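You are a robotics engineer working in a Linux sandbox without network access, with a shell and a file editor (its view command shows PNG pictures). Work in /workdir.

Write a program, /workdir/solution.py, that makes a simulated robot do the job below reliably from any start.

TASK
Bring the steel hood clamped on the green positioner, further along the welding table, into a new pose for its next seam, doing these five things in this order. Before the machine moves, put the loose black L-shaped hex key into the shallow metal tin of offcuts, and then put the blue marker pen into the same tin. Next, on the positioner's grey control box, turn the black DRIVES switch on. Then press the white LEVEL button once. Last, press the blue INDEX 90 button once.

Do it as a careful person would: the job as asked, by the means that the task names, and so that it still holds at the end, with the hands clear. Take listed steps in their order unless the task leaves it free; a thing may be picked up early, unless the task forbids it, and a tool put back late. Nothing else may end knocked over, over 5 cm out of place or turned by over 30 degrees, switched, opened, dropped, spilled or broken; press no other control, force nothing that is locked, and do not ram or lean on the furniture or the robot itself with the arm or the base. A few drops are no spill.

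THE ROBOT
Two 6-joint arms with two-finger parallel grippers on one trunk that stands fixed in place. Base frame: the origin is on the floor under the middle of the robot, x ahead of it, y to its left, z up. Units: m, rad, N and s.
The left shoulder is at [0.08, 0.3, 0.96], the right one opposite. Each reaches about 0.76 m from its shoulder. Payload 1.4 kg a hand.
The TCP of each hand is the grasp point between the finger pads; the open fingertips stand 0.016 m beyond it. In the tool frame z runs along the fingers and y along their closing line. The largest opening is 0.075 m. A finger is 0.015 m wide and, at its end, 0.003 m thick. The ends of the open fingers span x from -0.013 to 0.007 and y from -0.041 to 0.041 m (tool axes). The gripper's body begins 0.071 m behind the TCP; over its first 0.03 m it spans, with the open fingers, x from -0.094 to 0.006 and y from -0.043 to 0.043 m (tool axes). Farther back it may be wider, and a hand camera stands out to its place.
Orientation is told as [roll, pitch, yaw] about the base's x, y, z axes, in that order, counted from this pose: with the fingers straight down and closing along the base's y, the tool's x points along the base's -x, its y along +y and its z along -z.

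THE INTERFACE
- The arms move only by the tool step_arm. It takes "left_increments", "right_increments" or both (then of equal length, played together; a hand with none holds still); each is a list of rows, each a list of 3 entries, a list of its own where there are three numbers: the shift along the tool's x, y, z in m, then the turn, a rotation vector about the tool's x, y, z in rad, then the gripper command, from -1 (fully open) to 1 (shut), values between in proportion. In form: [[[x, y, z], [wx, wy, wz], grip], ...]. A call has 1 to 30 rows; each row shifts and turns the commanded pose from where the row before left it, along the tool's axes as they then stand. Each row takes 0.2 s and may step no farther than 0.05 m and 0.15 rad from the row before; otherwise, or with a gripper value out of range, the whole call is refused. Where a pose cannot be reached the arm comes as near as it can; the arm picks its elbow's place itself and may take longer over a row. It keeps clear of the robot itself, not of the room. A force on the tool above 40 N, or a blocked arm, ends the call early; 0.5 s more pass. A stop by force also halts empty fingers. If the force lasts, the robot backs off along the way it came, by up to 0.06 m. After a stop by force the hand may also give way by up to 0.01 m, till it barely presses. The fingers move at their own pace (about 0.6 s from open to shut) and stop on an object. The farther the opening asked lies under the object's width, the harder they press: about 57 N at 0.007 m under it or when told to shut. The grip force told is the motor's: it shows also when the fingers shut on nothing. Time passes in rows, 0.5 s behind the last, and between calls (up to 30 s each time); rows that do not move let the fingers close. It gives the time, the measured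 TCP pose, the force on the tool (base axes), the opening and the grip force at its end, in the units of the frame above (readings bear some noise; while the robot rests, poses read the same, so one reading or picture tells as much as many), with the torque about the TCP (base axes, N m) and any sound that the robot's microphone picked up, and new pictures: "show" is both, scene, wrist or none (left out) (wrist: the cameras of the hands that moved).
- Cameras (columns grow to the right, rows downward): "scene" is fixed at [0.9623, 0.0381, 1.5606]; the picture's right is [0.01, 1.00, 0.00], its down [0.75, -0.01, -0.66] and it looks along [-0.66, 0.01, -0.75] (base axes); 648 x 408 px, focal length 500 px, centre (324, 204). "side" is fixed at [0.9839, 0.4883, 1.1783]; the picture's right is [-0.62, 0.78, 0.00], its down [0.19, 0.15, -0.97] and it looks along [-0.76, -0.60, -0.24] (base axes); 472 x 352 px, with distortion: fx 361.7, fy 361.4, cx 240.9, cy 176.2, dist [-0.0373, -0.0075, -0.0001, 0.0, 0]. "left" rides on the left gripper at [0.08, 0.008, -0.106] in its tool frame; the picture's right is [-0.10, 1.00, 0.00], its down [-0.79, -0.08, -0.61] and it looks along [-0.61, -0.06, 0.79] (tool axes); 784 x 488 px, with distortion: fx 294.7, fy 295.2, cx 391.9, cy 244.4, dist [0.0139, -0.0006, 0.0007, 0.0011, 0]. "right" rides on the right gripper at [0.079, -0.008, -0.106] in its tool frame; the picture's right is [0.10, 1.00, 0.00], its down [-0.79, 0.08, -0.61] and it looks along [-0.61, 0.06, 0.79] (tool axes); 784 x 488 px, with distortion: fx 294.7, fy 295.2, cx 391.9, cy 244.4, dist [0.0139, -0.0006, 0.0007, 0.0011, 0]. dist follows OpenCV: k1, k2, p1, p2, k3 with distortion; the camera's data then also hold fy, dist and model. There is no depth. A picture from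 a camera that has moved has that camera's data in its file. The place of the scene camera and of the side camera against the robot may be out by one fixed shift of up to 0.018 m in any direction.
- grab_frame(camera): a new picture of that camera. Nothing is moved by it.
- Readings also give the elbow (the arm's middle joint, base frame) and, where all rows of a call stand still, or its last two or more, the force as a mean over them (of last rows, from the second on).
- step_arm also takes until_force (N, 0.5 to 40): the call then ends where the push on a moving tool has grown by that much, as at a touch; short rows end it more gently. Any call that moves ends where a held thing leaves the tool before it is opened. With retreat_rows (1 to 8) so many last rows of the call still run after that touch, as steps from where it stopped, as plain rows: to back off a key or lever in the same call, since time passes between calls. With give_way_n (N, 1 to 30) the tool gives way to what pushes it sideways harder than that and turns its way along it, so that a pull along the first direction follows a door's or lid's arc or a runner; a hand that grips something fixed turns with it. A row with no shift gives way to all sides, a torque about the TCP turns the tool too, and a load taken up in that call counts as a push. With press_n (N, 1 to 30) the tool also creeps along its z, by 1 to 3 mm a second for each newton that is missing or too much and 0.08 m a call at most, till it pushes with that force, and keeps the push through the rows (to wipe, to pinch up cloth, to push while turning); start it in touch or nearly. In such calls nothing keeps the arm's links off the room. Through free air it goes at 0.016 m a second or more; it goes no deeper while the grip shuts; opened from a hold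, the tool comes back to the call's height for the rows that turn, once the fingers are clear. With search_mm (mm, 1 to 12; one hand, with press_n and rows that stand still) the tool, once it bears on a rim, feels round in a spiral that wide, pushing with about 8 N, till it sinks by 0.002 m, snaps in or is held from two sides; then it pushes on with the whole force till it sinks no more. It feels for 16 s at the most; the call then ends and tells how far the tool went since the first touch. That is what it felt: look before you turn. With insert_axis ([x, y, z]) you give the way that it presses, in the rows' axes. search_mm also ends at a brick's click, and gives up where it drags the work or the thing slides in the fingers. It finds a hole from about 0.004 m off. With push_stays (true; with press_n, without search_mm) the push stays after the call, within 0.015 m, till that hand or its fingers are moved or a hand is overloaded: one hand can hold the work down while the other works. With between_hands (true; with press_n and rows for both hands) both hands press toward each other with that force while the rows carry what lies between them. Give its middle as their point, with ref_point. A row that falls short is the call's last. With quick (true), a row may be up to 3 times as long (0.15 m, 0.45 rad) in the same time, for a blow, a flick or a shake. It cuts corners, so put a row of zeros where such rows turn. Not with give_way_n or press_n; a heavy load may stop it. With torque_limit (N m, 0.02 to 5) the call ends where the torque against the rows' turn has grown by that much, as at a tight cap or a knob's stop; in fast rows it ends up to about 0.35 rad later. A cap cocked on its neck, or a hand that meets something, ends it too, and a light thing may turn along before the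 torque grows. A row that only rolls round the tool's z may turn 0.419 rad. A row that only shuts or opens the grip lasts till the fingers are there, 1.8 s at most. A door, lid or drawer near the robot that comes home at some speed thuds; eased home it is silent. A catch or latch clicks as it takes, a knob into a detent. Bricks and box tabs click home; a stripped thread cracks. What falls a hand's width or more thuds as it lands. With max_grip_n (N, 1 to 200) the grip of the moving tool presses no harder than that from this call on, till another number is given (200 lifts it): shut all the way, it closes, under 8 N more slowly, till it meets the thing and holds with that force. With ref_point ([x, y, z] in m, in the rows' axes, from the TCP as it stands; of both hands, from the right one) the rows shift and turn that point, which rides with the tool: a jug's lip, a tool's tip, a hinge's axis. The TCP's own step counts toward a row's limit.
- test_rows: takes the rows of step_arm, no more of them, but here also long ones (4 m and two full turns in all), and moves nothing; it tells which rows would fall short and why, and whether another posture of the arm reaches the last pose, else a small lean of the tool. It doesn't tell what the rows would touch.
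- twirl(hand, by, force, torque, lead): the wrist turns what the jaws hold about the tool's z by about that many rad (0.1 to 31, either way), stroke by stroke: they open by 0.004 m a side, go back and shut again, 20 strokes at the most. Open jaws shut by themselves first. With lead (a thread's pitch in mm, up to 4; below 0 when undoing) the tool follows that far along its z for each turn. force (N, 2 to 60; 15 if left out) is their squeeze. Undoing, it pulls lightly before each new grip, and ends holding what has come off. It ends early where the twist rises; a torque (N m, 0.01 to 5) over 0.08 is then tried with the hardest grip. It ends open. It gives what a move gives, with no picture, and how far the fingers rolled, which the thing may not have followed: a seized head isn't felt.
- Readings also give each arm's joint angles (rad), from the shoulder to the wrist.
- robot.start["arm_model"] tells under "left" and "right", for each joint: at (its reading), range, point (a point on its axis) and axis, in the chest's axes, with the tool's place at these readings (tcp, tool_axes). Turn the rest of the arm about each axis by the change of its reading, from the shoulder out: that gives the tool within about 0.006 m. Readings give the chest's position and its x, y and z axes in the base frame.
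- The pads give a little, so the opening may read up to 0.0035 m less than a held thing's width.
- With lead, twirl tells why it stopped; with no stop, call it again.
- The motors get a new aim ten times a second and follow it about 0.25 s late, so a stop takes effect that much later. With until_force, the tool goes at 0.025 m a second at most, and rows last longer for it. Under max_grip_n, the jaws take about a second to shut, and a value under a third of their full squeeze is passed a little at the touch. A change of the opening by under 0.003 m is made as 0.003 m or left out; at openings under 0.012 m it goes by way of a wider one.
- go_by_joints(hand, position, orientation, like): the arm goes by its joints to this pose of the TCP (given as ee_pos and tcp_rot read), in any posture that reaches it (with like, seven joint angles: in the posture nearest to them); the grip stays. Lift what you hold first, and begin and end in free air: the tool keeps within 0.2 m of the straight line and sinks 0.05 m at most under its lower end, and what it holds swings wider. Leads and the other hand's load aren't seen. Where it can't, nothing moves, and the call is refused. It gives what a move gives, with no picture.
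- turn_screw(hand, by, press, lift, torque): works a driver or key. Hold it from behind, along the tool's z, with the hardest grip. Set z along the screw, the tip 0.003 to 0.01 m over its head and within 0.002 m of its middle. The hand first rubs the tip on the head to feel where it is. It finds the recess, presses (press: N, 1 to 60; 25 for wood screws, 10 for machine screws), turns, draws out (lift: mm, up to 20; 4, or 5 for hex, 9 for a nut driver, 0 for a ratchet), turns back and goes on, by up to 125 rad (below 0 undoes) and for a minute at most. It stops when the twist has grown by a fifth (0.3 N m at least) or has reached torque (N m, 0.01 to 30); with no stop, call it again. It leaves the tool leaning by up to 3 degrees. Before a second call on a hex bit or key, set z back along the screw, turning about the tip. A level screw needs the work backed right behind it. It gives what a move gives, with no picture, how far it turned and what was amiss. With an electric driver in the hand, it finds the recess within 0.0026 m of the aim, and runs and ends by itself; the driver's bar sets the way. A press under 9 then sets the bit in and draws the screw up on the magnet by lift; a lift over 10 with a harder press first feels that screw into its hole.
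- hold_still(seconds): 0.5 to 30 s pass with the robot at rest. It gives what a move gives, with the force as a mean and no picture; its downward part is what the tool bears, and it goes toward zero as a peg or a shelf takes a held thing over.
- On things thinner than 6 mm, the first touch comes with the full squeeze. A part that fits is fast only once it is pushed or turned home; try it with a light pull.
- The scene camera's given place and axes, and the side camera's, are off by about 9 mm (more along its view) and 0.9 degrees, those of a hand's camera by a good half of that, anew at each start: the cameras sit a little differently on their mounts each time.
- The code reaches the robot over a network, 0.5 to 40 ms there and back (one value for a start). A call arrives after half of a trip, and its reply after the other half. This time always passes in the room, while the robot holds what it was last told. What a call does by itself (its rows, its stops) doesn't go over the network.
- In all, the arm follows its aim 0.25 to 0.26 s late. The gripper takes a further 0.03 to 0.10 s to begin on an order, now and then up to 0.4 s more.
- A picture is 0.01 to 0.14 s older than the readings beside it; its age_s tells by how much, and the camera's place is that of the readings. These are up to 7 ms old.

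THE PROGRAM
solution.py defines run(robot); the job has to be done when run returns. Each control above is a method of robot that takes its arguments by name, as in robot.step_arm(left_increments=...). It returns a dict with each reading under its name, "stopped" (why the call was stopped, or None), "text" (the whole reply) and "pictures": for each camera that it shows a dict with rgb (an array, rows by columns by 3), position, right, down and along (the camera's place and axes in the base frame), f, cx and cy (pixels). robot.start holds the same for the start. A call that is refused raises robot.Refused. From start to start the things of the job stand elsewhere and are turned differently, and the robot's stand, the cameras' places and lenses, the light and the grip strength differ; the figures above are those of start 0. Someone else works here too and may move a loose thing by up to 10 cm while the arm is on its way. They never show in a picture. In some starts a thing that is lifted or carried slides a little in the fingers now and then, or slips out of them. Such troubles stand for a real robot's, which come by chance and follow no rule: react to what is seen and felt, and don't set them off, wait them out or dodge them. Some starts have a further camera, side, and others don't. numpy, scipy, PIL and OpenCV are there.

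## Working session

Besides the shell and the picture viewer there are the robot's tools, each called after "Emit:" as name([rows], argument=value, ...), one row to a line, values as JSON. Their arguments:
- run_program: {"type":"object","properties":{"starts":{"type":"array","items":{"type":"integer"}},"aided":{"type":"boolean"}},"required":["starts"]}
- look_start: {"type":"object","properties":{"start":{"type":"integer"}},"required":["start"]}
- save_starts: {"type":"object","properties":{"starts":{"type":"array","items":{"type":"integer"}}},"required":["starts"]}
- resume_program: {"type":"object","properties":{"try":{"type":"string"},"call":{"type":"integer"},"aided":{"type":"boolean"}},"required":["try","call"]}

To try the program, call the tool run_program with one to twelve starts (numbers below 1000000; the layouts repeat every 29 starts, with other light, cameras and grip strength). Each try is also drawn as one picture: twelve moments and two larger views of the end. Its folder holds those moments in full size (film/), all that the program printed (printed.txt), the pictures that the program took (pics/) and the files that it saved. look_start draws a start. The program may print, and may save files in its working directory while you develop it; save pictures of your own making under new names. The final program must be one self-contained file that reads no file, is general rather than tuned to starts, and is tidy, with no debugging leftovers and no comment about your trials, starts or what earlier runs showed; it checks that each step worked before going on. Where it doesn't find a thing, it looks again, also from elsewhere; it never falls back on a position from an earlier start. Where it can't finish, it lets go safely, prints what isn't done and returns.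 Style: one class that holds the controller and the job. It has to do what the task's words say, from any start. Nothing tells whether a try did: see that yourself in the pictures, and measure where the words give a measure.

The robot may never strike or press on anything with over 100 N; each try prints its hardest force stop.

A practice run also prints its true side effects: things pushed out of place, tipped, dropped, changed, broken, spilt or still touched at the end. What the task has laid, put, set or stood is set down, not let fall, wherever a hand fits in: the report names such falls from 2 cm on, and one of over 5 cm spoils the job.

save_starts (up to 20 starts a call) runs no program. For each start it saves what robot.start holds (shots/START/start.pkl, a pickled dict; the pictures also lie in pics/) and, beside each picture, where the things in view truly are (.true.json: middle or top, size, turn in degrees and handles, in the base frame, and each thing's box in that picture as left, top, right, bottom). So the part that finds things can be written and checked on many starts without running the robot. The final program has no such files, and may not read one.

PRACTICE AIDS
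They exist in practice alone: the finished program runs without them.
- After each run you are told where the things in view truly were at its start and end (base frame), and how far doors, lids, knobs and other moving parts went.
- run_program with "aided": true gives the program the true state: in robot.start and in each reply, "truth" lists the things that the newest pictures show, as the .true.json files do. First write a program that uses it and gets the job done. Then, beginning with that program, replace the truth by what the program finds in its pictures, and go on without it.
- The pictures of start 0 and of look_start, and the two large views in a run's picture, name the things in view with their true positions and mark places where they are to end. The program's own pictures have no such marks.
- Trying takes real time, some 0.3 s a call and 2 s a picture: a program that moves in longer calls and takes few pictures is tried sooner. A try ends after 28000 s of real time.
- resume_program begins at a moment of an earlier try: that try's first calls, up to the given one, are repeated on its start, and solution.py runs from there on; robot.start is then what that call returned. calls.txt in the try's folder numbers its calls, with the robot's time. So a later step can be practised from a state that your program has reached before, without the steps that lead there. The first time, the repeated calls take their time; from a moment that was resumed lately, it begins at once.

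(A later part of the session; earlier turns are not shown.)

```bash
    return [l[:150] for l in reply['text'].split('\n') if l and not l.startswith(('left', 'right', 't:', 'chest'))]
LOOKS = [0]
def _picture(self, camera):
    g = self.robot.grab_frame(camera=camera); self.truth = g.get('truth'); LOOKS[0] += 1
    p = g['pictures'][camera]
    with open('look%03d.pkl' % LOOKS[0], 'wb') as f:
        pickle.dump(dict(camera=camera, belief=self.belief, arm=self.arms.get(camera), picture=p, truth=self.truth), f)
    return p
Job.picture = _picture
def wrap(name, after=None, before=None):
    old = getattr(Job, name)
    def new(self, *a, **k):
        if before: before(self, *a, **k)
        r = old(self, *a, **k)
        if after: after(self, r, *a, **k)
        return r
    setattr(Job, name, new)
_adopt = Job.adopt
def adopt(self, name, fits, least):
    seen = []; t0 = time.process_time()
    def spy():
        for b, f in fits:
            seen.append((b, f)); yield b, f
    ok = _adopt(self, name, spy(), least)
    if seen:
        f = next((f for b, f in seen if b is self.belief), None) or max((f for b, f in seen), key=lambda f: f.match)
        P = self.where(name) if name in self.belief.poses else frame(); t = truth_of(self, TN.get(name))
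        pr('   %s L%d %s%s n%d seen %.2f match %.2f strain %.1f' % ('ok' if ok else 'NO', LOOKS[0], name, '(held)' * (name in self.belief.held), len(seen), f.seen, f.match, f.strain),
           (P[:3, 3] * 1e3).round(1), np.degrees(Rotation.from_matrix(P[:3, :3]).as_euler('xyz')).round(), t and (t['centre'], t.get('yaw')), '%.1fs' % (time.process_time() - t0))
    return ok
Job.adopt = adopt
def said(self, r, reply):
    if extra(reply): pr('   t %.1f' % reply['t'], extra(reply))
wrap('read', said)
for n in ('find', 'put_away', 'switch_on', 'press', 'place', 'put_back', 'release'):
    wrap(n, before=lambda self, *a, n=n, **k: pr('%.1f' % self.reply['t'], n, [getattr(x, 'side', x) for x in a if isinstance(x, str) or hasattr(x, 'side')]))
wrap('pick', before=lambda self, arm, name, g: pr('%.1f pick' % self.reply['t'], arm.side, name, g[0][0], np.degrees(g[1:]).round()))
wrap('grip', lambda self, r, arm, o: pr('   grip %.3f -> %.4f' % (o, arm.width)))
wrap('touch_down', lambda self, r, arm, g: pr('   touch', ((self.tool(arm) - g)[:3, 3] * 1e3).round(1), self.reply[arm.side + '_wrist_force']))
CALLS = [0]
wrap('play', lambda *a: CALLS.__setitem__(0, CALLS[0] + 1))
wrap('move', lambda self, r, arm, g, tol: pr('   move x%d' % CALLS[0], ((self.tool(arm) - g)[:3, 3] * 1e3).round(1), 'elbow %.2f' % arm.joints[2]), lambda *a: CALLS.__setitem__(0, 0))
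wrap('display', lambda self, r, arm: pr('   display', None if r is None else round(float(np.ptp(r))), [(truth_of(self, n) or {}).get('now') for n in ('drives switch',)]))
_alike = alike
def alike(a, b, least):
    pr('   alike %.3f > %.2f' % (np.corrcoef(a.ravel(), b.ravel())[0, 1], least)); return _alike(a, b, least)
_print = print
def print(*a, **k):
    _print(*a, **k)
    if not k: pr('>>>', *a)
E
../mk.sh x_debug.py; cd ..; sed -i "s#open('/workdir/dev/src/b_vision.py').read())#open('/workdir/dev/src/b_vision.py').read()+open('/workdir/dev/src/c_plan.py').read()+open('/workdir/dev/src/d_job.py').read())#" tv.py
cat > t10.py <<'E'
from tv import *
for s in range(29):
    d=load(s); T=truth(s); arms=[make_arm(h,d) for h in SIDES]; b=first_belief()
    for n,tn in TN.items():
        t=T[tn]; b=supposing(b,n,frame([*t['centre'][:2],THINGS[n].level],turn(np.radians(t.get('yaw',0) if n!='panel' else 0)*Z)),LYING_DOUBT)
    out=[]
    for n in ('key','marker'):
        t0=time.time()
        try:
            arm,g=best_grasp(b,arms,n); P=grasp_pose(b,n,g); ps,c=placings(b,arm,n,inv(P)@thing_pose(b,n))
            out.append('%s %s %s p%.0f l%.0f pick %.2f place %.2f %.1fs'%(n[0],arm.side[0],g[0][2],*np.degrees(g[2:]),rated(b,arm,P[None],LOOSE[n].opening,.07,[n])[0],c.min(),time.time()-t0))
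        except RuntimeError as e: out.append(str(e))
    st=np.radians(list(product(range(10, 41, 5), range(0, 68, 3), (-100, -90, -80)))); costs = abs(st - [0.5, 0, -np.pi / 2]) @ [0.5, 1, 0.5]
    arm,R=best_stance(b,arms,SWITCH_WAY[0],st,costs,['switch']); P=on_panel(b,SWITCH_WAY[0],R,PUSHING_EDGE)
    print(s,' | '.join(out),'| knob',arm.side[0],'az %.0f tilt %.0f elbow %.2f gap %.3f'%(np.degrees(heading(R[:,2])),np.degrees(np.arccos(-R[2,2])),joints_for(arm,P)[2],clearance(b,carried(P,np.vstack(hand_parts(0))),['switch'])))
E
python t10.py
```

```text
0 k r 0 p30 l0 pick 0.00 place 0.27 1.1s | m l 0 p10 l0 pick 0.00 place 0.24 0.1s | knob r az 25 tilt 48 elbow 0.70 gap 0.011
1 k r 0 p30 l0 pick 0.00 place 0.27 0.5s | m l 0 p10 l0 pick 0.00 place 0.24 0.1s | knob r az 30 tilt 45 elbow 0.68 gap 0.011
2 k r 0 p30 l0 pick 0.25 place 0.27 0.5s | m l 0 p15 l0 pick 0.00 place 0.26 0.1s | knob r az 30 tilt 45 elbow 0.68 gap 0.011
3 k l 0 p10 l0 pick 0.00 place 0.64 2.3s | m l 0 p20 l0 pick 0.00 place 0.36 0.4s | knob r az 30 tilt 45 elbow 0.68 gap 0.011
4 k r 0 p30 l0 pick 0.00 place 0.27 1.0s | m r 0 p15 l0 pick 0.21 place 0.26 0.4s | knob r az 30 tilt 42 elbow 0.67 gap 0.011Traceback (most recent call last):
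  File "/workdir/dev/t10.py", line 14, in <module>
    arm,R=best_stance(b,arms,SWITCH_WAY[0],st,costs,['switch']); P=on_panel(b,SWITCH_WAY[0],R,PUSHING_EDGE)
          ~~~~~~~~~~~^^^^^^^^^^^^^^^^^^^^^^^^^^^^^^^^^^^^^^^^^^
  File "<string>", line 589, in best_stance
RuntimeError: no hand reaches that control
```

```bash
cd /workdir; ls; ls dev dev/src; wc -l dev/src/*; cat dev/mk.sh; cat dev/src/a_geometry.py
```

```text
__pycache__
dev
pics
runs
shots
solution.py
start0
dev:
V.pkl
V2.pkl
ba.py
ba2.py
c_control_old.py
cal.py
common.py
e_knob.py
e_knob2.py
e_knob3.py
e_probe.py
exp_base.py
exp_lib.py
fing.py
keep.pkl
kin.py
knobv.py
lag.py
lag2.py
lag3.py
m0.png
m1.png
m2.png
mk.sh
o1.txt
o2.txt
objv.py
reach.py
src
stiff.py
t1.py
t10.py
t2.py
t3.py
t4.py
t5.py
t6.py
t7.py
t8.py
t9.py
tv.py
z.png
z2.png

dev/src:
a_geometry.py
b_vision.py
c_plan.py
d_job.py
x_debug.py
  136 dev/src/a_geometry.py
  314 dev/src/b_vision.py
  143 dev/src/c_plan.py
  469 dev/src/d_job.py
   60 dev/src/x_debug.py
 1122 total
#!/bin/bash
cd /workdir/dev/src; cat a_geometry.py b_vision.py c_plan.py d_job.py "$@" > /workdir/solution.py; python -m py_compile /workdir/solution.py
"""Puts the hex key and the marker into the offcut tin, then switches on, levels and indexes the positioner.

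The arms are soft, and their readings are off by millimetres and degrees. One Kalman filter therefore holds the
joint offsets, the camera mounts and the places of the things. It is updated by fitting each thing's outline to the
edges in a picture. Moves are planned in that corrected frame and closed on the readings.
"""
from itertools import chain, product
from types import SimpleNamespace as Record

import cv2
import numpy as np
from numpy.linalg import inv, norm
from scipy.spatial.transform import Rotation

X, Y, Z = np.eye(3)
SIDES = ('left', 'right')

# ---------------------------------------------------------------------------------------------------- frames


def unit(vector):
    return vector / (norm(vector, axis=-1, keepdims=True) + 1e-12)


def turn(vector):
    """Rotation matrix of a rotation vector."""
    return cv2.Rodrigues(np.asarray(vector, float))[0]


def turn_vector(rotation):
    return Rotation.from_matrix(rotation).as_rotvec()


def frame(position=(0, 0, 0), rotation=np.eye(3)):
    pose = np.eye(4)
    pose[:3, :3], pose[:3, 3] = rotation, position
    return pose


def nudged(pose, change):
    """The pose shifted by change[:3] and turned about its own origin by change[3:], in its parent's axes."""
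    return frame(pose[:3, 3] + change[:3], turn(change[3:]) @ pose[:3, :3])


def raised(poses, height):
    poses = poses.copy()
    poses[..., 2, 3] += height
    return poses


def carried(poses, points):
    """Points given in a frame (or in each of several), in that frame's parent."""
    return points @ np.swapaxes(poses[..., :3, :3], -1, -2) + poses[..., None, :3, 3]


# ---------------------------------------------------------------------------------------------------- the arms

HINGES = np.array([Z, Y, Y, Y, Z, X])
TOOL_ON_FLANGE = np.array([-Z, Y, X]).T
FINGERS_DOWN = np.diag([-1.0, 1.0, -1.0])
FRICTION_LAG = np.array([0.003, 0.012, 0.005, 0.002, 0.003, 0.005])
WIDEST = 0.075
TIP = 0.016


def make_arm(side, start):
    """Link lengths and joint ranges from the robot's own arm model."""
    model, joints = start['arm_model'][side], [0, 1, 3, 4, 5, 6]
    points = np.array(model['point'])[joints] + start['chest position']
    axes = unit(np.array(model['axis'])[joints])
    tool = frame(np.add(model['tcp'], start['chest position']), np.array(model['tool_axes']).T)
    wrist = points[5] + axes[5] * ((points[4] - points[5]) @ axes[5])
    base = np.r_[points[0, :2], points[1, 2]]
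    links = norm(np.diff([base, *points[1:4], wrist], axis=0), axis=1)
    arm = Record(side=side, base=base, links=np.r_[links, 0, 0], wrist=(wrist - tool[:3, 3]) @ tool[:3, :3],
                 opening=WIDEST, load=None, has_seen=False, offsets=np.zeros(6), rising=np.ones(6, int),
                 lead=np.array([-FRICTION_LAG, FRICTION_LAG]))
    angles = joints_for(arm, tool)
    signs = np.sign((axes * np.array([Z, Y, Y, Y, X, -Z])).sum(1))
    travel = np.array(model['range'])[joints] - np.array(model['at'])[joints, None]
    arm.limits = np.sort(angles[:, None] + signs[:, None] * travel)
    return arm


def tool_pose(arm, joints):
    position, rotation = arm.base, np.eye(3)
    for hinge, angle, link in zip(HINGES, joints, arm.links):
        rotation = rotation @ turn(hinge * angle)
        position = position + link * rotation[:, 0]
    rotation = rotation @ TOOL_ON_FLANGE
    return frame(position - rotation @ arm.wrist, rotation)


def joints_for(arm, poses):
    """Joint angles for one tool pose or many; beyond reach the elbow comes out straight."""
    offset, upper, fore, last = arm.links[:4]
    tool_x, tool_y, tool_z = (poses[..., :3, axis] for axis in range(3))
    wrist = poses[..., :3, 3] + poses[..., :3, :3] @ arm.wrist - arm.base
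    azimuth = np.arctan2(wrist[..., 1], wrist[..., 0])
    cos, sin = np.cos(azimuth), np.sin(azimuth)
    dip = np.arctan2(-tool_z[..., 2], tool_z[..., 0] * cos + tool_z[..., 1] * sin)
    swing = np.arcsin(np.clip(tool_z[..., 1] * cos - tool_z[..., 0] * sin, -1, 1))
    up = np.stack([np.sin(dip) * cos, np.sin(dip) * sin, np.cos(dip)], -1)
    roll = np.arctan2((tool_y * up).sum(-1), -(tool_x * up).sum(-1))
    out = norm(wrist[..., :2], axis=-1) - offset - last * np.cos(dip)
    rise = wrist[..., 2] + last * np.sin(dip)
    elbow = np.arccos(np.clip((out ** 2 + rise ** 2 - upper ** 2 - fore ** 2) / (2 * upper * fore), -1, 1))
    shoulder = -np.arctan2(rise, out) - np.arctan2(fore * np.sin(elbow), upper + fore * np.cos(elbow))
    return np.stack([azimuth, shoulder, elbow, dip - shoulder - elbow, swing, roll], -1)


def joint_room(arm, poses):
    """Radians to spare before the nearest joint limit, counting a nearly straight elbow as one."""
    joints = joints_for(arm, poses) - arm.offsets
    room = np.minimum(joints - arm.limits[:, 0], arm.limits[:, 1] - joints).min(-1)
    return np.minimum(room, joints[..., 2] - 0.3)


def attitude(azimuth, tilt, roll):
    """Fingers tilted from straight down toward an azimuth, and rolled about themselves."""
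    return turn(azimuth * Z) @ turn(-tilt * Y) @ turn(roll * Z) @ FINGERS_DOWN


def hand_parts(opening):
    """Points over the two fingers, the gripper's body and the camera, in the tool frame."""
    depths = np.array([0, 0.005, 0.01, 0.016, 0.023, 0.03, 0.038, 0.046, 0.055, 0.065, 0.075])
    thickness = np.interp(depths, [0, 0.02, 0.04, 0.055], [0.003, 0.007, 0.016, 0.028])
    flare = np.interp(depths, [0, 0.01, 0.035, 0.06], [-0.006, -0.015, -0.034, -0.058])
    finger = np.array([[x, opening / 2 + y, TIP - depth] for depth, thick, back in zip(depths, thickness, flare)
                       for x, y in [(0.006, 0), (0.006, thick), (back / 2, 0.8 * thick), (back, 0.003), (back, 0)]])
    body = np.array([[x, y, min(z, -0.071) if x < -0.06 else z] for x, y, z in
                     product(np.linspace(-0.094, 0.008, 6), np.linspace(-0.05, 0.05, 6), (-0.058, -0.1))])
    camera = np.array(list(product((0.06, 0.08, 0.1), (-0.028, 0, 0.028), (-0.088, -0.13))))
    return finger, finger * [1, -1, 1], body, camera
```

```bash
cd /workdir; cat dev/src/c_plan.py; cat dev/t10.py
```

```text
# ---------------------------------------------------------------------------------------------------- planning

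# Middle x and y, half sizes and top of the box, its row of buttons, the switch and the stop button (panel frame).
PANEL_BLOCKS = {'box': (-0.036, -0.1035, 0.095, 0.145, 0.001), 'buttons': (-0.08, -0.106, 0.013, 0.128, 0.013),
                'switch': (0, 0, 0.017, 0.017, 0.027), 'stop': (0.009, -0.203, 0.025, 0.025, 0.042)}
BODIES = {'panel': block(-0.13, 0.057, -0.247, 0.04, 0, 0),
          'tin': block(-0.07, 0.07, -0.05, 0.05, -0.044, 0),
          'key': np.array([point + KEY_RADIUS * side for a, b in zip(KEY_AXIS, KEY_AXIS[1:])
                           for point in np.linspace(a, b, 4) for side in (X, -X, Y, -Y, Z, -Z)]),
          'marker': np.array([point + x * X for x in np.linspace(-MARKER_HALF, MARKER_HALF, 9)
                              for point in circle(0, MARKER_RADIUS, 8)[1:, ::-1]])}

# sites: point, direction and cost of each place to grip; leans: sideways tilts of the hand (degrees) and their cost;
# slants: degrees to the tin's long side at which the thing fits in; release: height of its underside when let go.
LOOSE = {
    'key': Record(sites=[([0.005, -0.0155, 0], X, 0), ([-0.022, -0.0155, 0], X, 0.3), ([0.045, 0.007, 0], Y, 0.4)],
                  radius=KEY_RADIUS, opening=0.028, widths=(0.0012, 0.008), leans=(0, -8, 8), lean_cost=8,
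                  slants=(0, -15, 15, -30, 30), shifts=(0, -0.01, 0.01), release=0.815),
    'marker': Record(sites=[([0, 0, 0], X, 0), ([-0.025, 0, 0], X, 0.4)],
                     radius=MARKER_RADIUS, opening=0.04, widths=(0.012, 0.022), leans=(0, -10, 10, -20, 20),
                     lean_cost=1.5, slants=(-31, 31), shifts=(0,), release=0.818),
}

# The edge of the shut fingers pushes the switch's tail round along this way (panel frame).
PUSHING_EDGE = np.array([0.0065, 0, TIP])
SWITCH_WAY = 0.001 * np.c_[[-1.5, -3, -5, -7, -9, -11, -12, -11.5, -10, -8.5, -6],
                           [-8, -6.5, -6.2, -5.8, -5.3, -4, -1, 3, 5.5, 7.5, 10], np.full(11, 14)]


def outside(beyond):
    """Distance to a block from how far a point lies beyond each of its faces; negative inside."""
    return norm(np.maximum(beyond, 0), axis=-1) + np.minimum(beyond.max(-1), 0)


def clearance(belief, points, ignore=()):
    """The least distance from each set of points to the control box, the tin's walls and the lying marker."""
    gaps = [np.ones(points.shape[:-1])]
    local = {name: carried(inv(thing_pose(belief, name)), points) for name in ('panel', 'tin', 'marker')
             if name in belief.poses and name not in belief.held and name not in ignore}
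    if 'panel' in local:
        flat, height = local['panel'][..., :2], local['panel'][..., 2:]
        gaps += [outside(np.concatenate([abs(flat - size[:2]) - size[2:4], height - size[4]], -1))
                 for name, size in PANEL_BLOCKS.items() if name not in ignore]
    if 'tin' in local:
        wall = abs(outside(abs(local['tin'][..., :2]) - TIN_HALF)) - 0.0015
        gaps.append(outside(np.stack([wall, local['tin'][..., 2]], -1)))
    if 'marker' in local:
        gaps.append(outside(abs(local['marker']) - [MARKER_HALF, MARKER_RADIUS, MARKER_RADIUS]))
    return np.min(gaps, 0).min(-1)


def rated(belief, arm, poses, opening, hover, ignore=()):
    """A cost for each tool pose, from the joints' room there and higher up and from the hand's clearance."""
    room = np.minimum(joint_room(arm, poses), joint_room(arm, raised(poses, hover)))
    costs, usable = np.full(len(poses), np.inf), room > 0.05
    left, right, body, camera = hand_parts(opening)
    points = carried(poses[usable], np.r_[left, right, body, camera])
    gap = np.minimum(clearance(belief, points, ignore), points[:, 2 * len(left):, 2].min(1) - TABLE - 0.01)
    cramp = 3 * np.maximum(0.3 - room[usable], 0) + 70 * np.maximum(0.02 - gap, 0)
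    costs[usable] = np.where(gap > 0.003, cramp, np.inf)
    return costs


def over_tin(belief, points):
    return (abs(carried(inv(thing_pose(belief, 'tin')), points)[:, :2]) < TIN_HALF + 0.003).all()


def heading(vector):
    return np.arctan2(vector[1], vector[0])


def straddling(yaw, pitch, lean):
    """Fingers that close across a direction, pitched along it and leaning to one side."""
    return turn(yaw * Z) @ turn(-pitch * Y) @ turn(lean * X) @ FINGERS_DOWN


def tip_corners(opening):
    return np.array(list(product((-0.006, 0.0065), (-0.003 - opening / 2, 0.003 + opening / 2), [TIP])))


def grasp_pose(belief, name, grasp):
    """The tool pose at which the fingers hold a thing, their lowest corner level with its underside."""
    (site, axis, _), flip, pitch, lean = grasp
    pose, radius = thing_pose(belief, name), LOOSE[name].radius
    rotation = straddling(heading(pose[:3, :3] @ axis) + flip, pitch, lean)
    along = -0.004 * np.clip(rotation[2, 0] / 0.3, -1, 1)
    depth = (radius + (tip_corners(2 * radius) @ rotation[2]).min() - along * rotation[2, 0]) / rotation[2, 2]
    return frame((pose @ [*site, 1])[:3] - rotation @ [along, 0, depth], rotation)


def placings(belief, arm, name, in_hand):
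    """Tool poses that lay a held thing into the tin, and their costs."""
    loose, tin, body = LOOSE[name], thing_pose(belief, 'tin'), carried(in_hand, BODIES[name])
    middle = carried(in_hand, BODIES[name].max(0, keepdims=True) + BODIES[name].min(0))[0] / 2 + in_hand[:3, 3] / 2
    stances = [straddling(0, *angles) for angles in np.radians(list(product(range(-45, 46, 5), range(-30, 31, 10))))]
    poses, costs, spans = [], [], np.array([np.ptp(body @ stance[2]) for stance in stances])
    for stance, slope in zip(stances, spans - spans.min()):
        if slope > 0.02:
            continue
        for slant, flip, shift in product(np.radians(loose.slants), (0, np.pi), loose.shifts):
            rotation = turn((heading(tin[:3, 0]) + slant + flip - heading(stance @ in_hand[:3, 0])) * Z) @ stance
            position = tin[:3, 3] + shift * tin[:3, 0] - rotation @ middle
            position[2] = loose.release - (np.r_[body, tip_corners(0.02)] @ rotation[2]).min()
            poses.append(frame(position, rotation))
            costs.append(50 * slope + abs(stance[2, 1]) + 0.4 * abs(slant) + 10 * abs(shift))
    poses = np.array(poses)
    return poses, costs + rated(belief, arm, poses, 2 * loose.radius + 0.012, 0.07, [name])


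def best_grasp(belief, arms, name):
    """The arm and the grasp that suit both the pick and the way into the tin."""
    loose, options = LOOSE[name], []
    grasps = list(product(loose.sites, (0, np.pi), np.radians(range(-40, 41, 5)), np.radians(loose.leans)))
    poses = np.array([grasp_pose(belief, name, grasp) for grasp in grasps])
    awkward = np.array([site[2] + pitch ** 2 + loose.lean_cost * abs(lean) for site, _, pitch, lean in grasps])
    for arm in arms:
        costs = awkward + rated(belief, arm, poses, loose.opening, 0.07, [name])
        options += [(cost, arm, grasp, pose) for cost, grasp, pose in zip(costs, grasps, poses) if cost < np.inf]
    least, best = np.inf, None
    for cost, arm, grasp, pose in sorted(options, key=lambda option: option[0])[:80]:
        if cost < least - 0.2:
            cost += placings(belief, arm, name, inv(pose) @ thing_pose(belief, name))[1].min()
            least, best = min((least, best), (cost, (arm, grasp)), key=lambda pair: pair[0])
    if best is None:
        raise RuntimeError(f'no hand can take the {name} to the tin')
    return best


def on_panel(belief, point, rotation, tip):
    """The tool pose that brings a point of the fingers to a point of the panel."""
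    return frame((thing_pose(belief, 'panel') @ [*point, 1])[:3] - rotation @ tip, rotation)


def best_stance(belief, arms, point, stances, costs, ignore):
    """The arm and the attitude of the shut fingers (azimuth, tilt, roll) that suit a point of the panel best."""
    poses = np.array([on_panel(belief, point, attitude(*stance), TIP * Z) for stance in stances])
    costs = np.array([costs + rated(belief, arm, poses, 0, 0.03, ignore) for arm in arms])
    if costs.min() == np.inf:
        raise RuntimeError('no hand reaches that control')
    which, stance = np.unravel_index(costs.argmin(), costs.shape)
    return arms[which], poses[stance, :3, :3]


from tv import *
for s in range(29):
    d=load(s); T=truth(s); arms=[make_arm(h,d) for h in SIDES]; b=first_belief()
    for n,tn in TN.items():
        t=T[tn]; b=supposing(b,n,frame([*t['centre'][:2],THINGS[n].level],turn(np.radians(t.get('yaw',0) if n!='panel' else 0)*Z)),LYING_DOUBT)
    out=[]
    for n in ('key','marker'):
        t0=time.time()
        try:
            arm,g=best_grasp(b,arms,n); P=grasp_pose(b,n,g); ps,c=placings(b,arm,n,inv(P)@thing_pose(b,n))
            out.append('%s %s %s p%.0f l%.0f pick %.2f place %.2f %.1fs'%(n[0],arm.side[0],g[0][2],*np.degrees(g[2:]),rated(b,arm,P[None],LOOSE[n].opening,.07,[n])[0],c.min(),time.time()-t0))
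        except RuntimeError as e: out.append(str(e))
    st=np.radians(list(product(range(10, 41, 5), range(0, 68, 3), (-100, -90, -80)))); costs = abs(st - [0.5, 0, -np.pi / 2]) @ [0.5, 1, 0.5]
    arm,R=best_stance(b,arms,SWITCH_WAY[0],st,costs,['switch']); P=on_panel(b,SWITCH_WAY[0],R,PUSHING_EDGE)
    print(s,' | '.join(out),'| knob',arm.side[0],'az %.0f tilt %.0f elbow %.2f gap %.3f'%(np.degrees(heading(R[:,2])),np.degrees(np.arccos(-R[2,2])),joints_for(arm,P)[2],clearance(b,carried(P,np.vstack(hand_parts(0))),['switch'])))
```

```bash
cd /workdir; cat dev/src/b_vision.py
```

```text
# ---------------------------------------------------------------------------------------------------- outlines
# An outline is a table of edge samples as seen from an eye point: position, tangent, colour channel, part number.
# The channel rises toward tangent x line of sight, which is to the left of the tangent when seen from above.

GREY, BLUE = 0, 1
TABLE = 0.80
KEY_AXIS = np.array([[-0.0475, -0.0155, 0], [0.036, -0.0155, 0], [0.0424, -0.0129, 0], [0.045, -0.0065, 0],
                     [0.045, 0.018, 0]])
KEY_RADIUS = 0.0027
MARKER_HALF, MARKER_RADIUS = 0.0675, 0.0087
TIN_HALF = np.array([0.0687, 0.0487])
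LEVEL_BUTTON, INDEX_BUTTON = np.array([-0.08, 0.009, 0.013]), np.array([-0.08, -0.084, 0.013])


def stroke(points, channel, part):
    middles = (points[1:] + points[:-1]) / 2
    return np.c_[middles, unit(np.diff(points, axis=0)), np.tile([channel, part], (len(middles), 1))]


def rod(eye, start, end, radius, channel, part, count):
    """Both flanks of a round rod: a bright one, or a dark one if the radius is negative."""
    axis = np.linspace(start, end, count + 1)
    across = radius * unit(np.cross(axis[-1] - axis[0], axis[0] - eye))
    return np.r_[stroke(axis - across, channel, part), stroke((axis + across)[::-1], channel, part + 1)]


def band(eye, centre, outward, radius, channel, part, is_end=False):
    """Where a bright (or dark) stretch of a rod stops: its near arc, or the far arc of an end that faces the eye."""
    across = unit(np.cross(outward, centre - eye))
    near = np.cross(outward, across) * (-1 if is_end and outward @ (eye - centre) > 0 else 1)
    angles = np.linspace(-0.8, 0.8, 7)[:, None] * np.sign(radius)
    return stroke(centre + abs(radius) * (np.cos(angles) * near + np.sin(angles) * across), channel, part)


def circle(centre, radius, count):
    angles = np.linspace(0, 2 * np.pi, count + 1)[:, None]
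    return centre + radius * (np.cos(angles) * X + np.sin(angles) * Y)


def dark_oblong(x0, x1, y0, y1, parts, count):
    corners = np.array([[x0, y0, 0], [x0, y1, 0], [x1, y1, 0], [x1, y0, 0], [x0, y0, 0]])
    return np.vstack([stroke(np.linspace(a, b, count + 3)[1:-1], GREY, part)
                      for a, b, part in zip(corners, corners[1:], parts)])


def key_outline(eye):
    ends = [band(eye, KEY_AXIS[0], -X, -0.002, GREY, 4, True), band(eye, KEY_AXIS[4], Y, -0.002, GREY, 5, True)]
    pieces = [rod(eye, a, b, -KEY_RADIUS, GREY, part, count)
              for a, b, part, count in zip(KEY_AXIS, KEY_AXIS[1:], (0, 2, 2, 2), (22, 2, 2, 12))]
    return np.vstack(pieces + ends)


def marker_outline(eye):
    return np.vstack([rod(eye, 0.024 * X, 0.063 * X, MARKER_RADIUS, BLUE, 0, 12),
                      rod(eye, -0.054 * X, 0.016 * X, 0.0084, GREY, 2, 14),
                      rod(eye, -0.066 * X, -0.059 * X, 0.0079, BLUE, 4, 3),
                      band(eye, -MARKER_HALF * X, -X, 0.0075, BLUE, 4, True),
                      band(eye, -0.0575 * X, X, 0.0083, BLUE, 5),
                      band(eye, -0.0575 * X, -X, 0.0083, GREY, 5),
                      band(eye, 0.019 * X, X, 0.0084, GREY, 6),
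                      band(eye, 0.0215 * X, -X, MARKER_RADIUS, BLUE, 6),
                      band(eye, MARKER_HALF * X, X, 0.0075, BLUE, 7, True)])


def tin_outline(eye):
    corners = np.array([[1, 1], [-1, 1], [-1, -1], [1, -1], [1, 1]]) * TIN_HALF @ np.eye(2, 3)
    return np.vstack([rod(eye, a + 0.008 * unit(b - a), b - 0.008 * unit(b - a), 0.00095, GREY, 2 * side, 16)
                      for side, (a, b) in enumerate(zip(corners, corners[1:]))])


def dome(eye, y):
    """The outline of a button: a flat ellipsoid whose near side is cut off by its collar."""
    centre, radii = np.array([LEVEL_BUTTON[0], y, 0.0102]), np.array([0.0109, 0.0109, 0.004])
    sight = unit((eye - centre) / radii)
    across = unit(np.cross(Z, sight) + 1e-6 * X)
    points = centre + radii * (circle(0, 1, 20) @ [across, np.cross(sight, across), sight])
    sunk = points[:, 2] < 0.008
    points[sunk] = centre * [1, 1, 0] + radii * unit((points[sunk] - centre) * [1, 1, 0]) + 0.008 * Z
    return points


def panel_outline(eye):
    """The control box's plate, display, stop ring and blue and yellow buttons, about the foot of the switch."""
    return np.vstack([dark_oblong(-0.1256, 0.0529, -0.2424, 0.0355, (0, 1, 2, 3), 40),
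                      dark_oblong(-0.0139, 0.0255, -0.1508, -0.0513, (4, 4, 4, 4), 8),
                      stroke(circle(np.array([0.0071, -0.2009, 0.0007]), 0.0321, 30)[::-1], BLUE, 5),
                      stroke(dome(eye, INDEX_BUTTON[1]), BLUE, 6), stroke(dome(eye, -0.221)[::-1], BLUE, 7)])


def fingers_outline(eye):
    """The edges of the wide open fingers in the tool frame."""
    outer = np.c_[np.full(5, 0.0065), [0.0033, 0.0052, 0.0067, 0.0114, 0.0178], [0.012, 0.002, -0.008, -0.021, -0.036]]
    inner = np.c_[[-0.0318, -0.0221, -0.0153, -0.0069], np.zeros(4), [-0.021, -0.006, 0.004, 0.013]]
    tip = np.c_[np.full(2, 0.0055), [0, 0.0012], np.full(2, 0.0167)]
    strokes = []
    for finger, sign in enumerate((1, -1)):
        for part, line in enumerate((inner, tip, outer)):
            for a, b in zip(line, line[1:]):
                points = (np.linspace(a, b, 6) + WIDEST / 2 * Y) * [1, sign, 1]
                strokes.append(stroke(points[::sign], GREY, 3 * finger + part))
    return np.vstack(strokes)


def attitudes(yaws, rolls=(0,)):
    return [turn(yaw * Z) @ turn(roll * X) for yaw, roll in product(np.radians(yaws), np.radians(rolls))]


# level: height of the outline's origin; middle: from there to the point to look at; pitch: grid of the coarse search;
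# seen: share of the outline that must be in view; match: share of that which must be found.
THINGS = {
    'panel': Record(outline=panel_outline, level=0.862, middle=-0.02 * X - 0.08 * Y, pitch=0.004, seen=0.15, match=0.6,
                    attitudes=attitudes(range(-12, 13, 3)), hidden_by=()),
    'tin': Record(outline=tin_outline, level=0.8445, middle=0, pitch=0.002, seen=0.3, match=0.55,
                  attitudes=attitudes(range(0, 180, 3)), hidden_by=('panel',)),
    'key': Record(outline=key_outline, level=0.8025, middle=0, pitch=0.002, seen=0.4, match=0.6,
                  attitudes=attitudes(range(0, 360, 6), (0, 180)), hidden_by=('panel', 'tin')),
    'marker': Record(outline=marker_outline, level=0.809, middle=0, pitch=0.003, seen=0.4, match=0.55,
                     attitudes=attitudes(range(0, 360, 6)), hidden_by=('panel', 'tin')),
    'fingers': Record(outline=fingers_outline, match=0.6),
}

# ---------------------------------------------------------------------------------------------------- pictures


def make_view(camera, picture):
    rgb = cv2.GaussianBlur(picture['rgb'].astype(np.float32), (0, 0), 0.7)
    rgb *= np.median(rgb.mean(2, keepdims=True) / (rgb + 1), axis=(0, 1))
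    grey = rgb.mean(2)
    rotation = Rotation.from_matrix(np.array([picture['right'], picture['down'], picture['along']]).T).as_matrix()
    return Record(camera=camera, rgb=rgb, given=frame(picture['position'], rotation), arm=None,
                  channels=np.dstack([grey, rgb[..., 2] - rgb[..., 0]]), brightness=cv2.blur(grey, (11, 11)) + 15,
                  focal=np.array([picture['f'], picture.get('fy', picture['f'])]),
                  centre=np.array([picture['cx'], picture['cy']]), distortion=picture.get('dist', np.zeros(5)),
                  clear=np.pad(np.ones(np.subtract(grey.shape, 6), np.float32), 3))


def pixels(view, points):
    """Picture coordinates of points in the camera's frame; those far off its axis land outside the picture."""
    k1, k2, p1, p2, _ = view.distortion
    x, y = np.clip(points[..., :2] / np.maximum(points[..., 2:], 1e-3), -1.6, 1.6).reshape(-1, 2).T
    square = x * x + y * y
    scale = 1 + k1 * square + k2 * square ** 2 + 2 * (p1 * y + p2 * x)
    bent = np.stack([x * scale + p2 * square, y * scale + p1 * square], -1)
    return (bent * view.focal + view.centre).reshape(points.shape[:-1] + (2,))


def sample(image, places):
    places = np.ascontiguousarray(places, np.float32)
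    return cv2.remap(image, places.reshape(len(places), -1, 2), None, cv2.INTER_LINEAR).reshape(
        places.shape[:-1] + image.shape[2:])


def without(view, *bodies):
    """The view with convex bodies (each as points in the camera's frame) masked out."""
    clear = view.clear.copy()
    for points in bodies:
        if (points[:, 2] > 0.01).any():
            hull = cv2.convexHull(pixels(view, points[points[:, 2] > 0.01]).round().astype(np.int32))
            cv2.polylines(cv2.fillConvexPoly(clear, hull, 0), [hull], True, 0, 4)
    return Record(**{**vars(view), 'clear': clear})


def block(x0, x1, y0, y1, z0, z1):
    return np.array(list(product(np.linspace(x0, x1, 5), np.linspace(y0, y1, 5), (z0, z1))))


def trace_edges(view, relative, edges, reach, masked):
    """Looks across each edge sample, up to reach pixels either way, for the step that it stands for."""
    points = carried(relative, edges[:, :3])
    expected = pixels(view, points)
    along = unit(pixels(view, points + 1e-4 * edges[:, 3:6] @ relative[:3, :3].T) - expected)
    normals = along[:, ::-1] * [1, -1]
    offsets = np.arange(-reach - 1, reach + 1.1, 0.5)
    rows = np.arange(len(edges))
    profiles = sample(view.channels, expected[:, None] + offsets[:, None] * normals[:, None])
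    profiles = profiles[rows, :, edges[:, 6].astype(int)] / (sample(view.brightness, expected)[:, None] + 1)
    rise, offsets = profiles[:, 2:] - profiles[:, :-2], offsets[1:-1]
    crest = rise[:, 1:-1] >= np.maximum(rise[:, :-2], rise[:, 2:])
    best = (crest * rise[:, 1:-1] * np.exp(-0.5 * (offsets[1:-1] / reach) ** 2)).argmax(1) + 1
    before, peak, after = (rise[rows, best + step] for step in (-1, 0, 1))
    shift = offsets[best] + np.clip(0.25 * (before - after) / np.minimum(before - 2 * peak + after, -1e-6), -0.5, 0.5)
    hits = expected + shift[:, None] * normals
    seen = (sample(view.clear, expected) > 0.99) | (not masked)
    found = seen & (peak > 0.045) & crest[rows, best - 1]
    return Record(hits=hits, normals=normals, seen=seen, shift=shift,
                  found=found & ((sample(view.clear, hits) > 0.99) | (not masked)))


def propose(view, camera_pose, thing, area, level, count):
    """Likely poses of a thing lying at a level within an area (x0, x1, y0, y1), by matching edge directions."""
    edges = thing.outline(10 * Z)
    half = int(norm(edges[:, :2], axis=1).max() / thing.pitch) + 2
    corner = np.array([area[0], area[2]])
    size = np.array([area[1] - area[0], area[3] - area[2]]) // thing.pitch + 2 * half + 1
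    grid = corner + (np.mgrid[:2 * size[0], :2 * size[1]].transpose(1, 2, 0) / 2 - 0.25 - half) * thing.pitch
    places = pixels(view, carried(inv(camera_pose), np.dstack([grid, np.full(grid.shape[:2], level)])))
    channels, clear, brightness = (cv2.resize(sample(image, places), None, fx=0.5, fy=0.5, interpolation=cv2.INTER_AREA)
                                   for image in (view.channels, view.clear, view.brightness))
    slopes = np.stack(np.gradient(cv2.GaussianBlur(channels, (0, 0), 0.6), axis=(0, 1)), -1)
    slopes /= norm(slopes, axis=-1, keepdims=True) + 0.04 * brightness[..., None, None] + 1e-3
    used = int(edges[:, 6].max()) + 1
    field = slopes[:, :, :used].reshape(*clear.shape, -1) * (cv2.erode(clear, np.ones((3, 3))) > 0.99)[..., None]
    best = which = None
    for number, rotation in enumerate(thing.attitudes):
        edges = thing.outline(10 * Z @ rotation)
        cells = (edges[:, :3] @ rotation.T)[:, :2] / thing.pitch + half
        rising = np.cross(edges[:, 3:6] @ rotation.T, -Z)[:, :2]
        kernel = np.zeros((2 * half + 1, 2 * half + 1, used, 2), np.float32)
        for step in product((0, 1), (0, 1)):
            cell = cells.astype(int) + step
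            np.add.at(kernel, (*cell.T, edges[:, 6].astype(int)), rising * (1 - abs(cells - cell)).prod(1)[:, None])
        score = cv2.matchTemplate(field, kernel.reshape(*kernel.shape[:2], -1), cv2.TM_CCORR) / len(edges)
        best, which = (score, np.zeros(score.shape, int)) if best is None else (np.maximum(best, score), which)
        which[score >= best] = number
    peaks = np.argwhere((best >= cv2.dilate(best, np.ones((11, 11)))) & (best > 0.08))
    peaks = peaks[np.argsort(-best[tuple(peaks.T)])[:count]]
    return [frame([*(corner + peak * thing.pitch), level], thing.attitudes[which[tuple(peak)]]) for peak in peaks]


# ---------------------------------------------------------------------------------------------------- the belief
# The state holds six joint offsets and a camera mount error for each arm, a pose error for each fixed camera and a
# pose change for each thing. A thing's pose is relative to the base, or to the tool while a hand holds it.

SIZES = {'left': 12, 'right': 12, 'scene': 6, 'side': 6, **dict.fromkeys(THINGS, 6)}
SLOTS = {name: np.arange(end - size, end) for (name, size), end in zip(SIZES.items(), np.cumsum(list(SIZES.values())))}
ARM_DOUBT = [0.03] * 6 + [0.005] * 3 + [0.008] * 3
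FIXED_CAMERA_DOUBT = [0.012] * 3 + [0.015] * 3
POSTURE_DOUBT, PLACE_DOUBT = 0.0025, [0.002, 0.002, 0, 0, 0, 0.01]
LYING_DOUBT = [0.03, 0.03, 0.0005, 0.003, 0.003, 0.15]
TUMBLED_DOUBT = [0.02, 0.02, 0.008, 0.15, 0.15, 0.15]
HELD_DOUBT = [0.012, 0.003, 0.005, 0.25, 0.2, 0.1]
MOUNTS = {'left': (0.0795, 0.0078, -0.106), 'right': (0.0795, -0.0078, -0.106)}
WIDE_SEARCH, NEAR_SEARCH = (22, 16, 11, 8, 5, 3, 2, 2), (5, 4, 3, 2, 2)


def first_belief():
    doubts = ARM_DOUBT * 2 + FIXED_CAMERA_DOUBT * 2 + LYING_DOUBT * len(THINGS)
    return Record(mean=np.zeros(len(doubts)), spread=np.diag(np.square(doubts)), poses={}, held=set())


def supposing(belief, name, pose, doubt, held=False):
    """A copy of the belief in which a thing is put at a pose, and all that was known of it is forgotten."""
    slot, mean, spread = SLOTS[name], belief.mean.copy(), belief.spread.copy()
    mean[slot] = spread[slot] = spread[:, slot] = 0
    spread[slot, slot] = np.square(doubt)
    return Record(mean=mean, spread=spread, poses={**belief.poses, name: pose},
                  held=belief.held | {name} if held else belief.held - {name})


def loosened(belief, slot, doubt):
    spread = belief.spread.copy()
    spread[slot, slot] += np.square(doubt)
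    return Record(**{**vars(belief), 'spread': spread})


def thing_pose(belief, name, state=None):
    return nudged(belief.poses[name], (belief.mean if state is None else state)[SLOTS[name]])


def camera_pose(view, state, in_tool=False):
    errors = state[SLOTS[view.camera]]
    mount = nudged(view.given, errors[-6:])
    return mount if in_tool or view.arm is None else tool_pose(view.arm, view.joints + errors[:6]) @ mount


def fit_outline(belief, view, name, reaches, seed=(0, 0, 0)):
    """Iterated Kalman update from a thing's edges, first sought with the thing shifted by a seed.

    Gives the new belief and how well the outline matched.
    """
    used = np.r_[SLOTS[view.camera], SLOTS[name]]
    prior = belief.spread[np.ix_(used, used)]
    stiffness, change, masked = inv(prior), np.r_[np.zeros(len(used) - 6), seed, 0, 0, 0], name != 'fingers'

    def relative(change):
        state = belief.mean.copy()
        state[used] += change
        return inv(camera_pose(view, state, name in belief.held)) @ thing_pose(belief, name, state)

    for reach in reaches:
        edges = THINGS[name].outline(inv(relative(change))[:3, 3])
        trace = trace_edges(view, relative(change), edges, reach, masked)
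        if trace.found.sum() < 12:
            return belief, Record(seen=trace.seen.mean(), match=0, strain=0)
        poses = np.array([relative(change + step) for step in 1e-5 * np.eye(len(used) + 1, len(used), -1)])
        misses = ((pixels(view, carried(poses, edges[:, :3])) - trace.hits) * trace.normals).sum(-1)[:, trace.found]
        miss, slope, step = misses[0], (misses[1:] - misses[0]).T / 1e-5, np.zeros(len(used))
        for _ in range(4):
            weights = 1 / (1 + ((miss + slope @ step) / (0.15 + reach / 4)) ** 2) / max(1.2, reach / 3) ** 2
            information = stiffness + slope.T @ (weights[:, None] * slope)
            step = -np.linalg.solve(information, slope.T @ (weights * miss) + stiffness @ change)
        change = change + step
    trace = trace_edges(view, relative(change), edges, 3, masked)
    good, parts = trace.found & (abs(trace.shift) < 1.1), edges[:, 7].astype(int)
    counts = np.bincount(parts, trace.seen)
    shares = np.sort(np.bincount(parts, good)[counts >= 4] / counts[counts >= 4])
    match = (good.sum() / max(counts.sum(), 1) + shares[:len(shares) // 3 + 1].mean()) / 2 if len(shares) else 0
    gain = belief.spread[:, used] @ stiffness
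    spread = belief.spread - gain @ (prior - inv(information)) @ gain.T
    fitted = Record(mean=belief.mean + gain @ change, spread=(spread + spread.T) / 2, poses=belief.poses,
                    held=belief.held)
    return fitted, Record(seen=trace.seen.mean(), match=match, strain=np.sqrt(change @ stiffness @ change))


def hand_view(belief, arm, picture):
    """A hand camera's picture, with the hand itself masked out."""
    view = make_view(arm.side, picture)
    view.arm, view.joints = arm, arm.joints
    view.given = frame(MOUNTS[arm.side], (inv(tool_pose(arm, arm.joints)) @ view.given)[:3, :3])
    to_camera = inv(camera_pose(view, belief.mean, in_tool=True))
    left, right, body, _ = hand_parts(arm.width)
    return without(view, *(carried(to_camera, part) for part in (left[:30], left[25:], right[:30], right[25:], body)))
```

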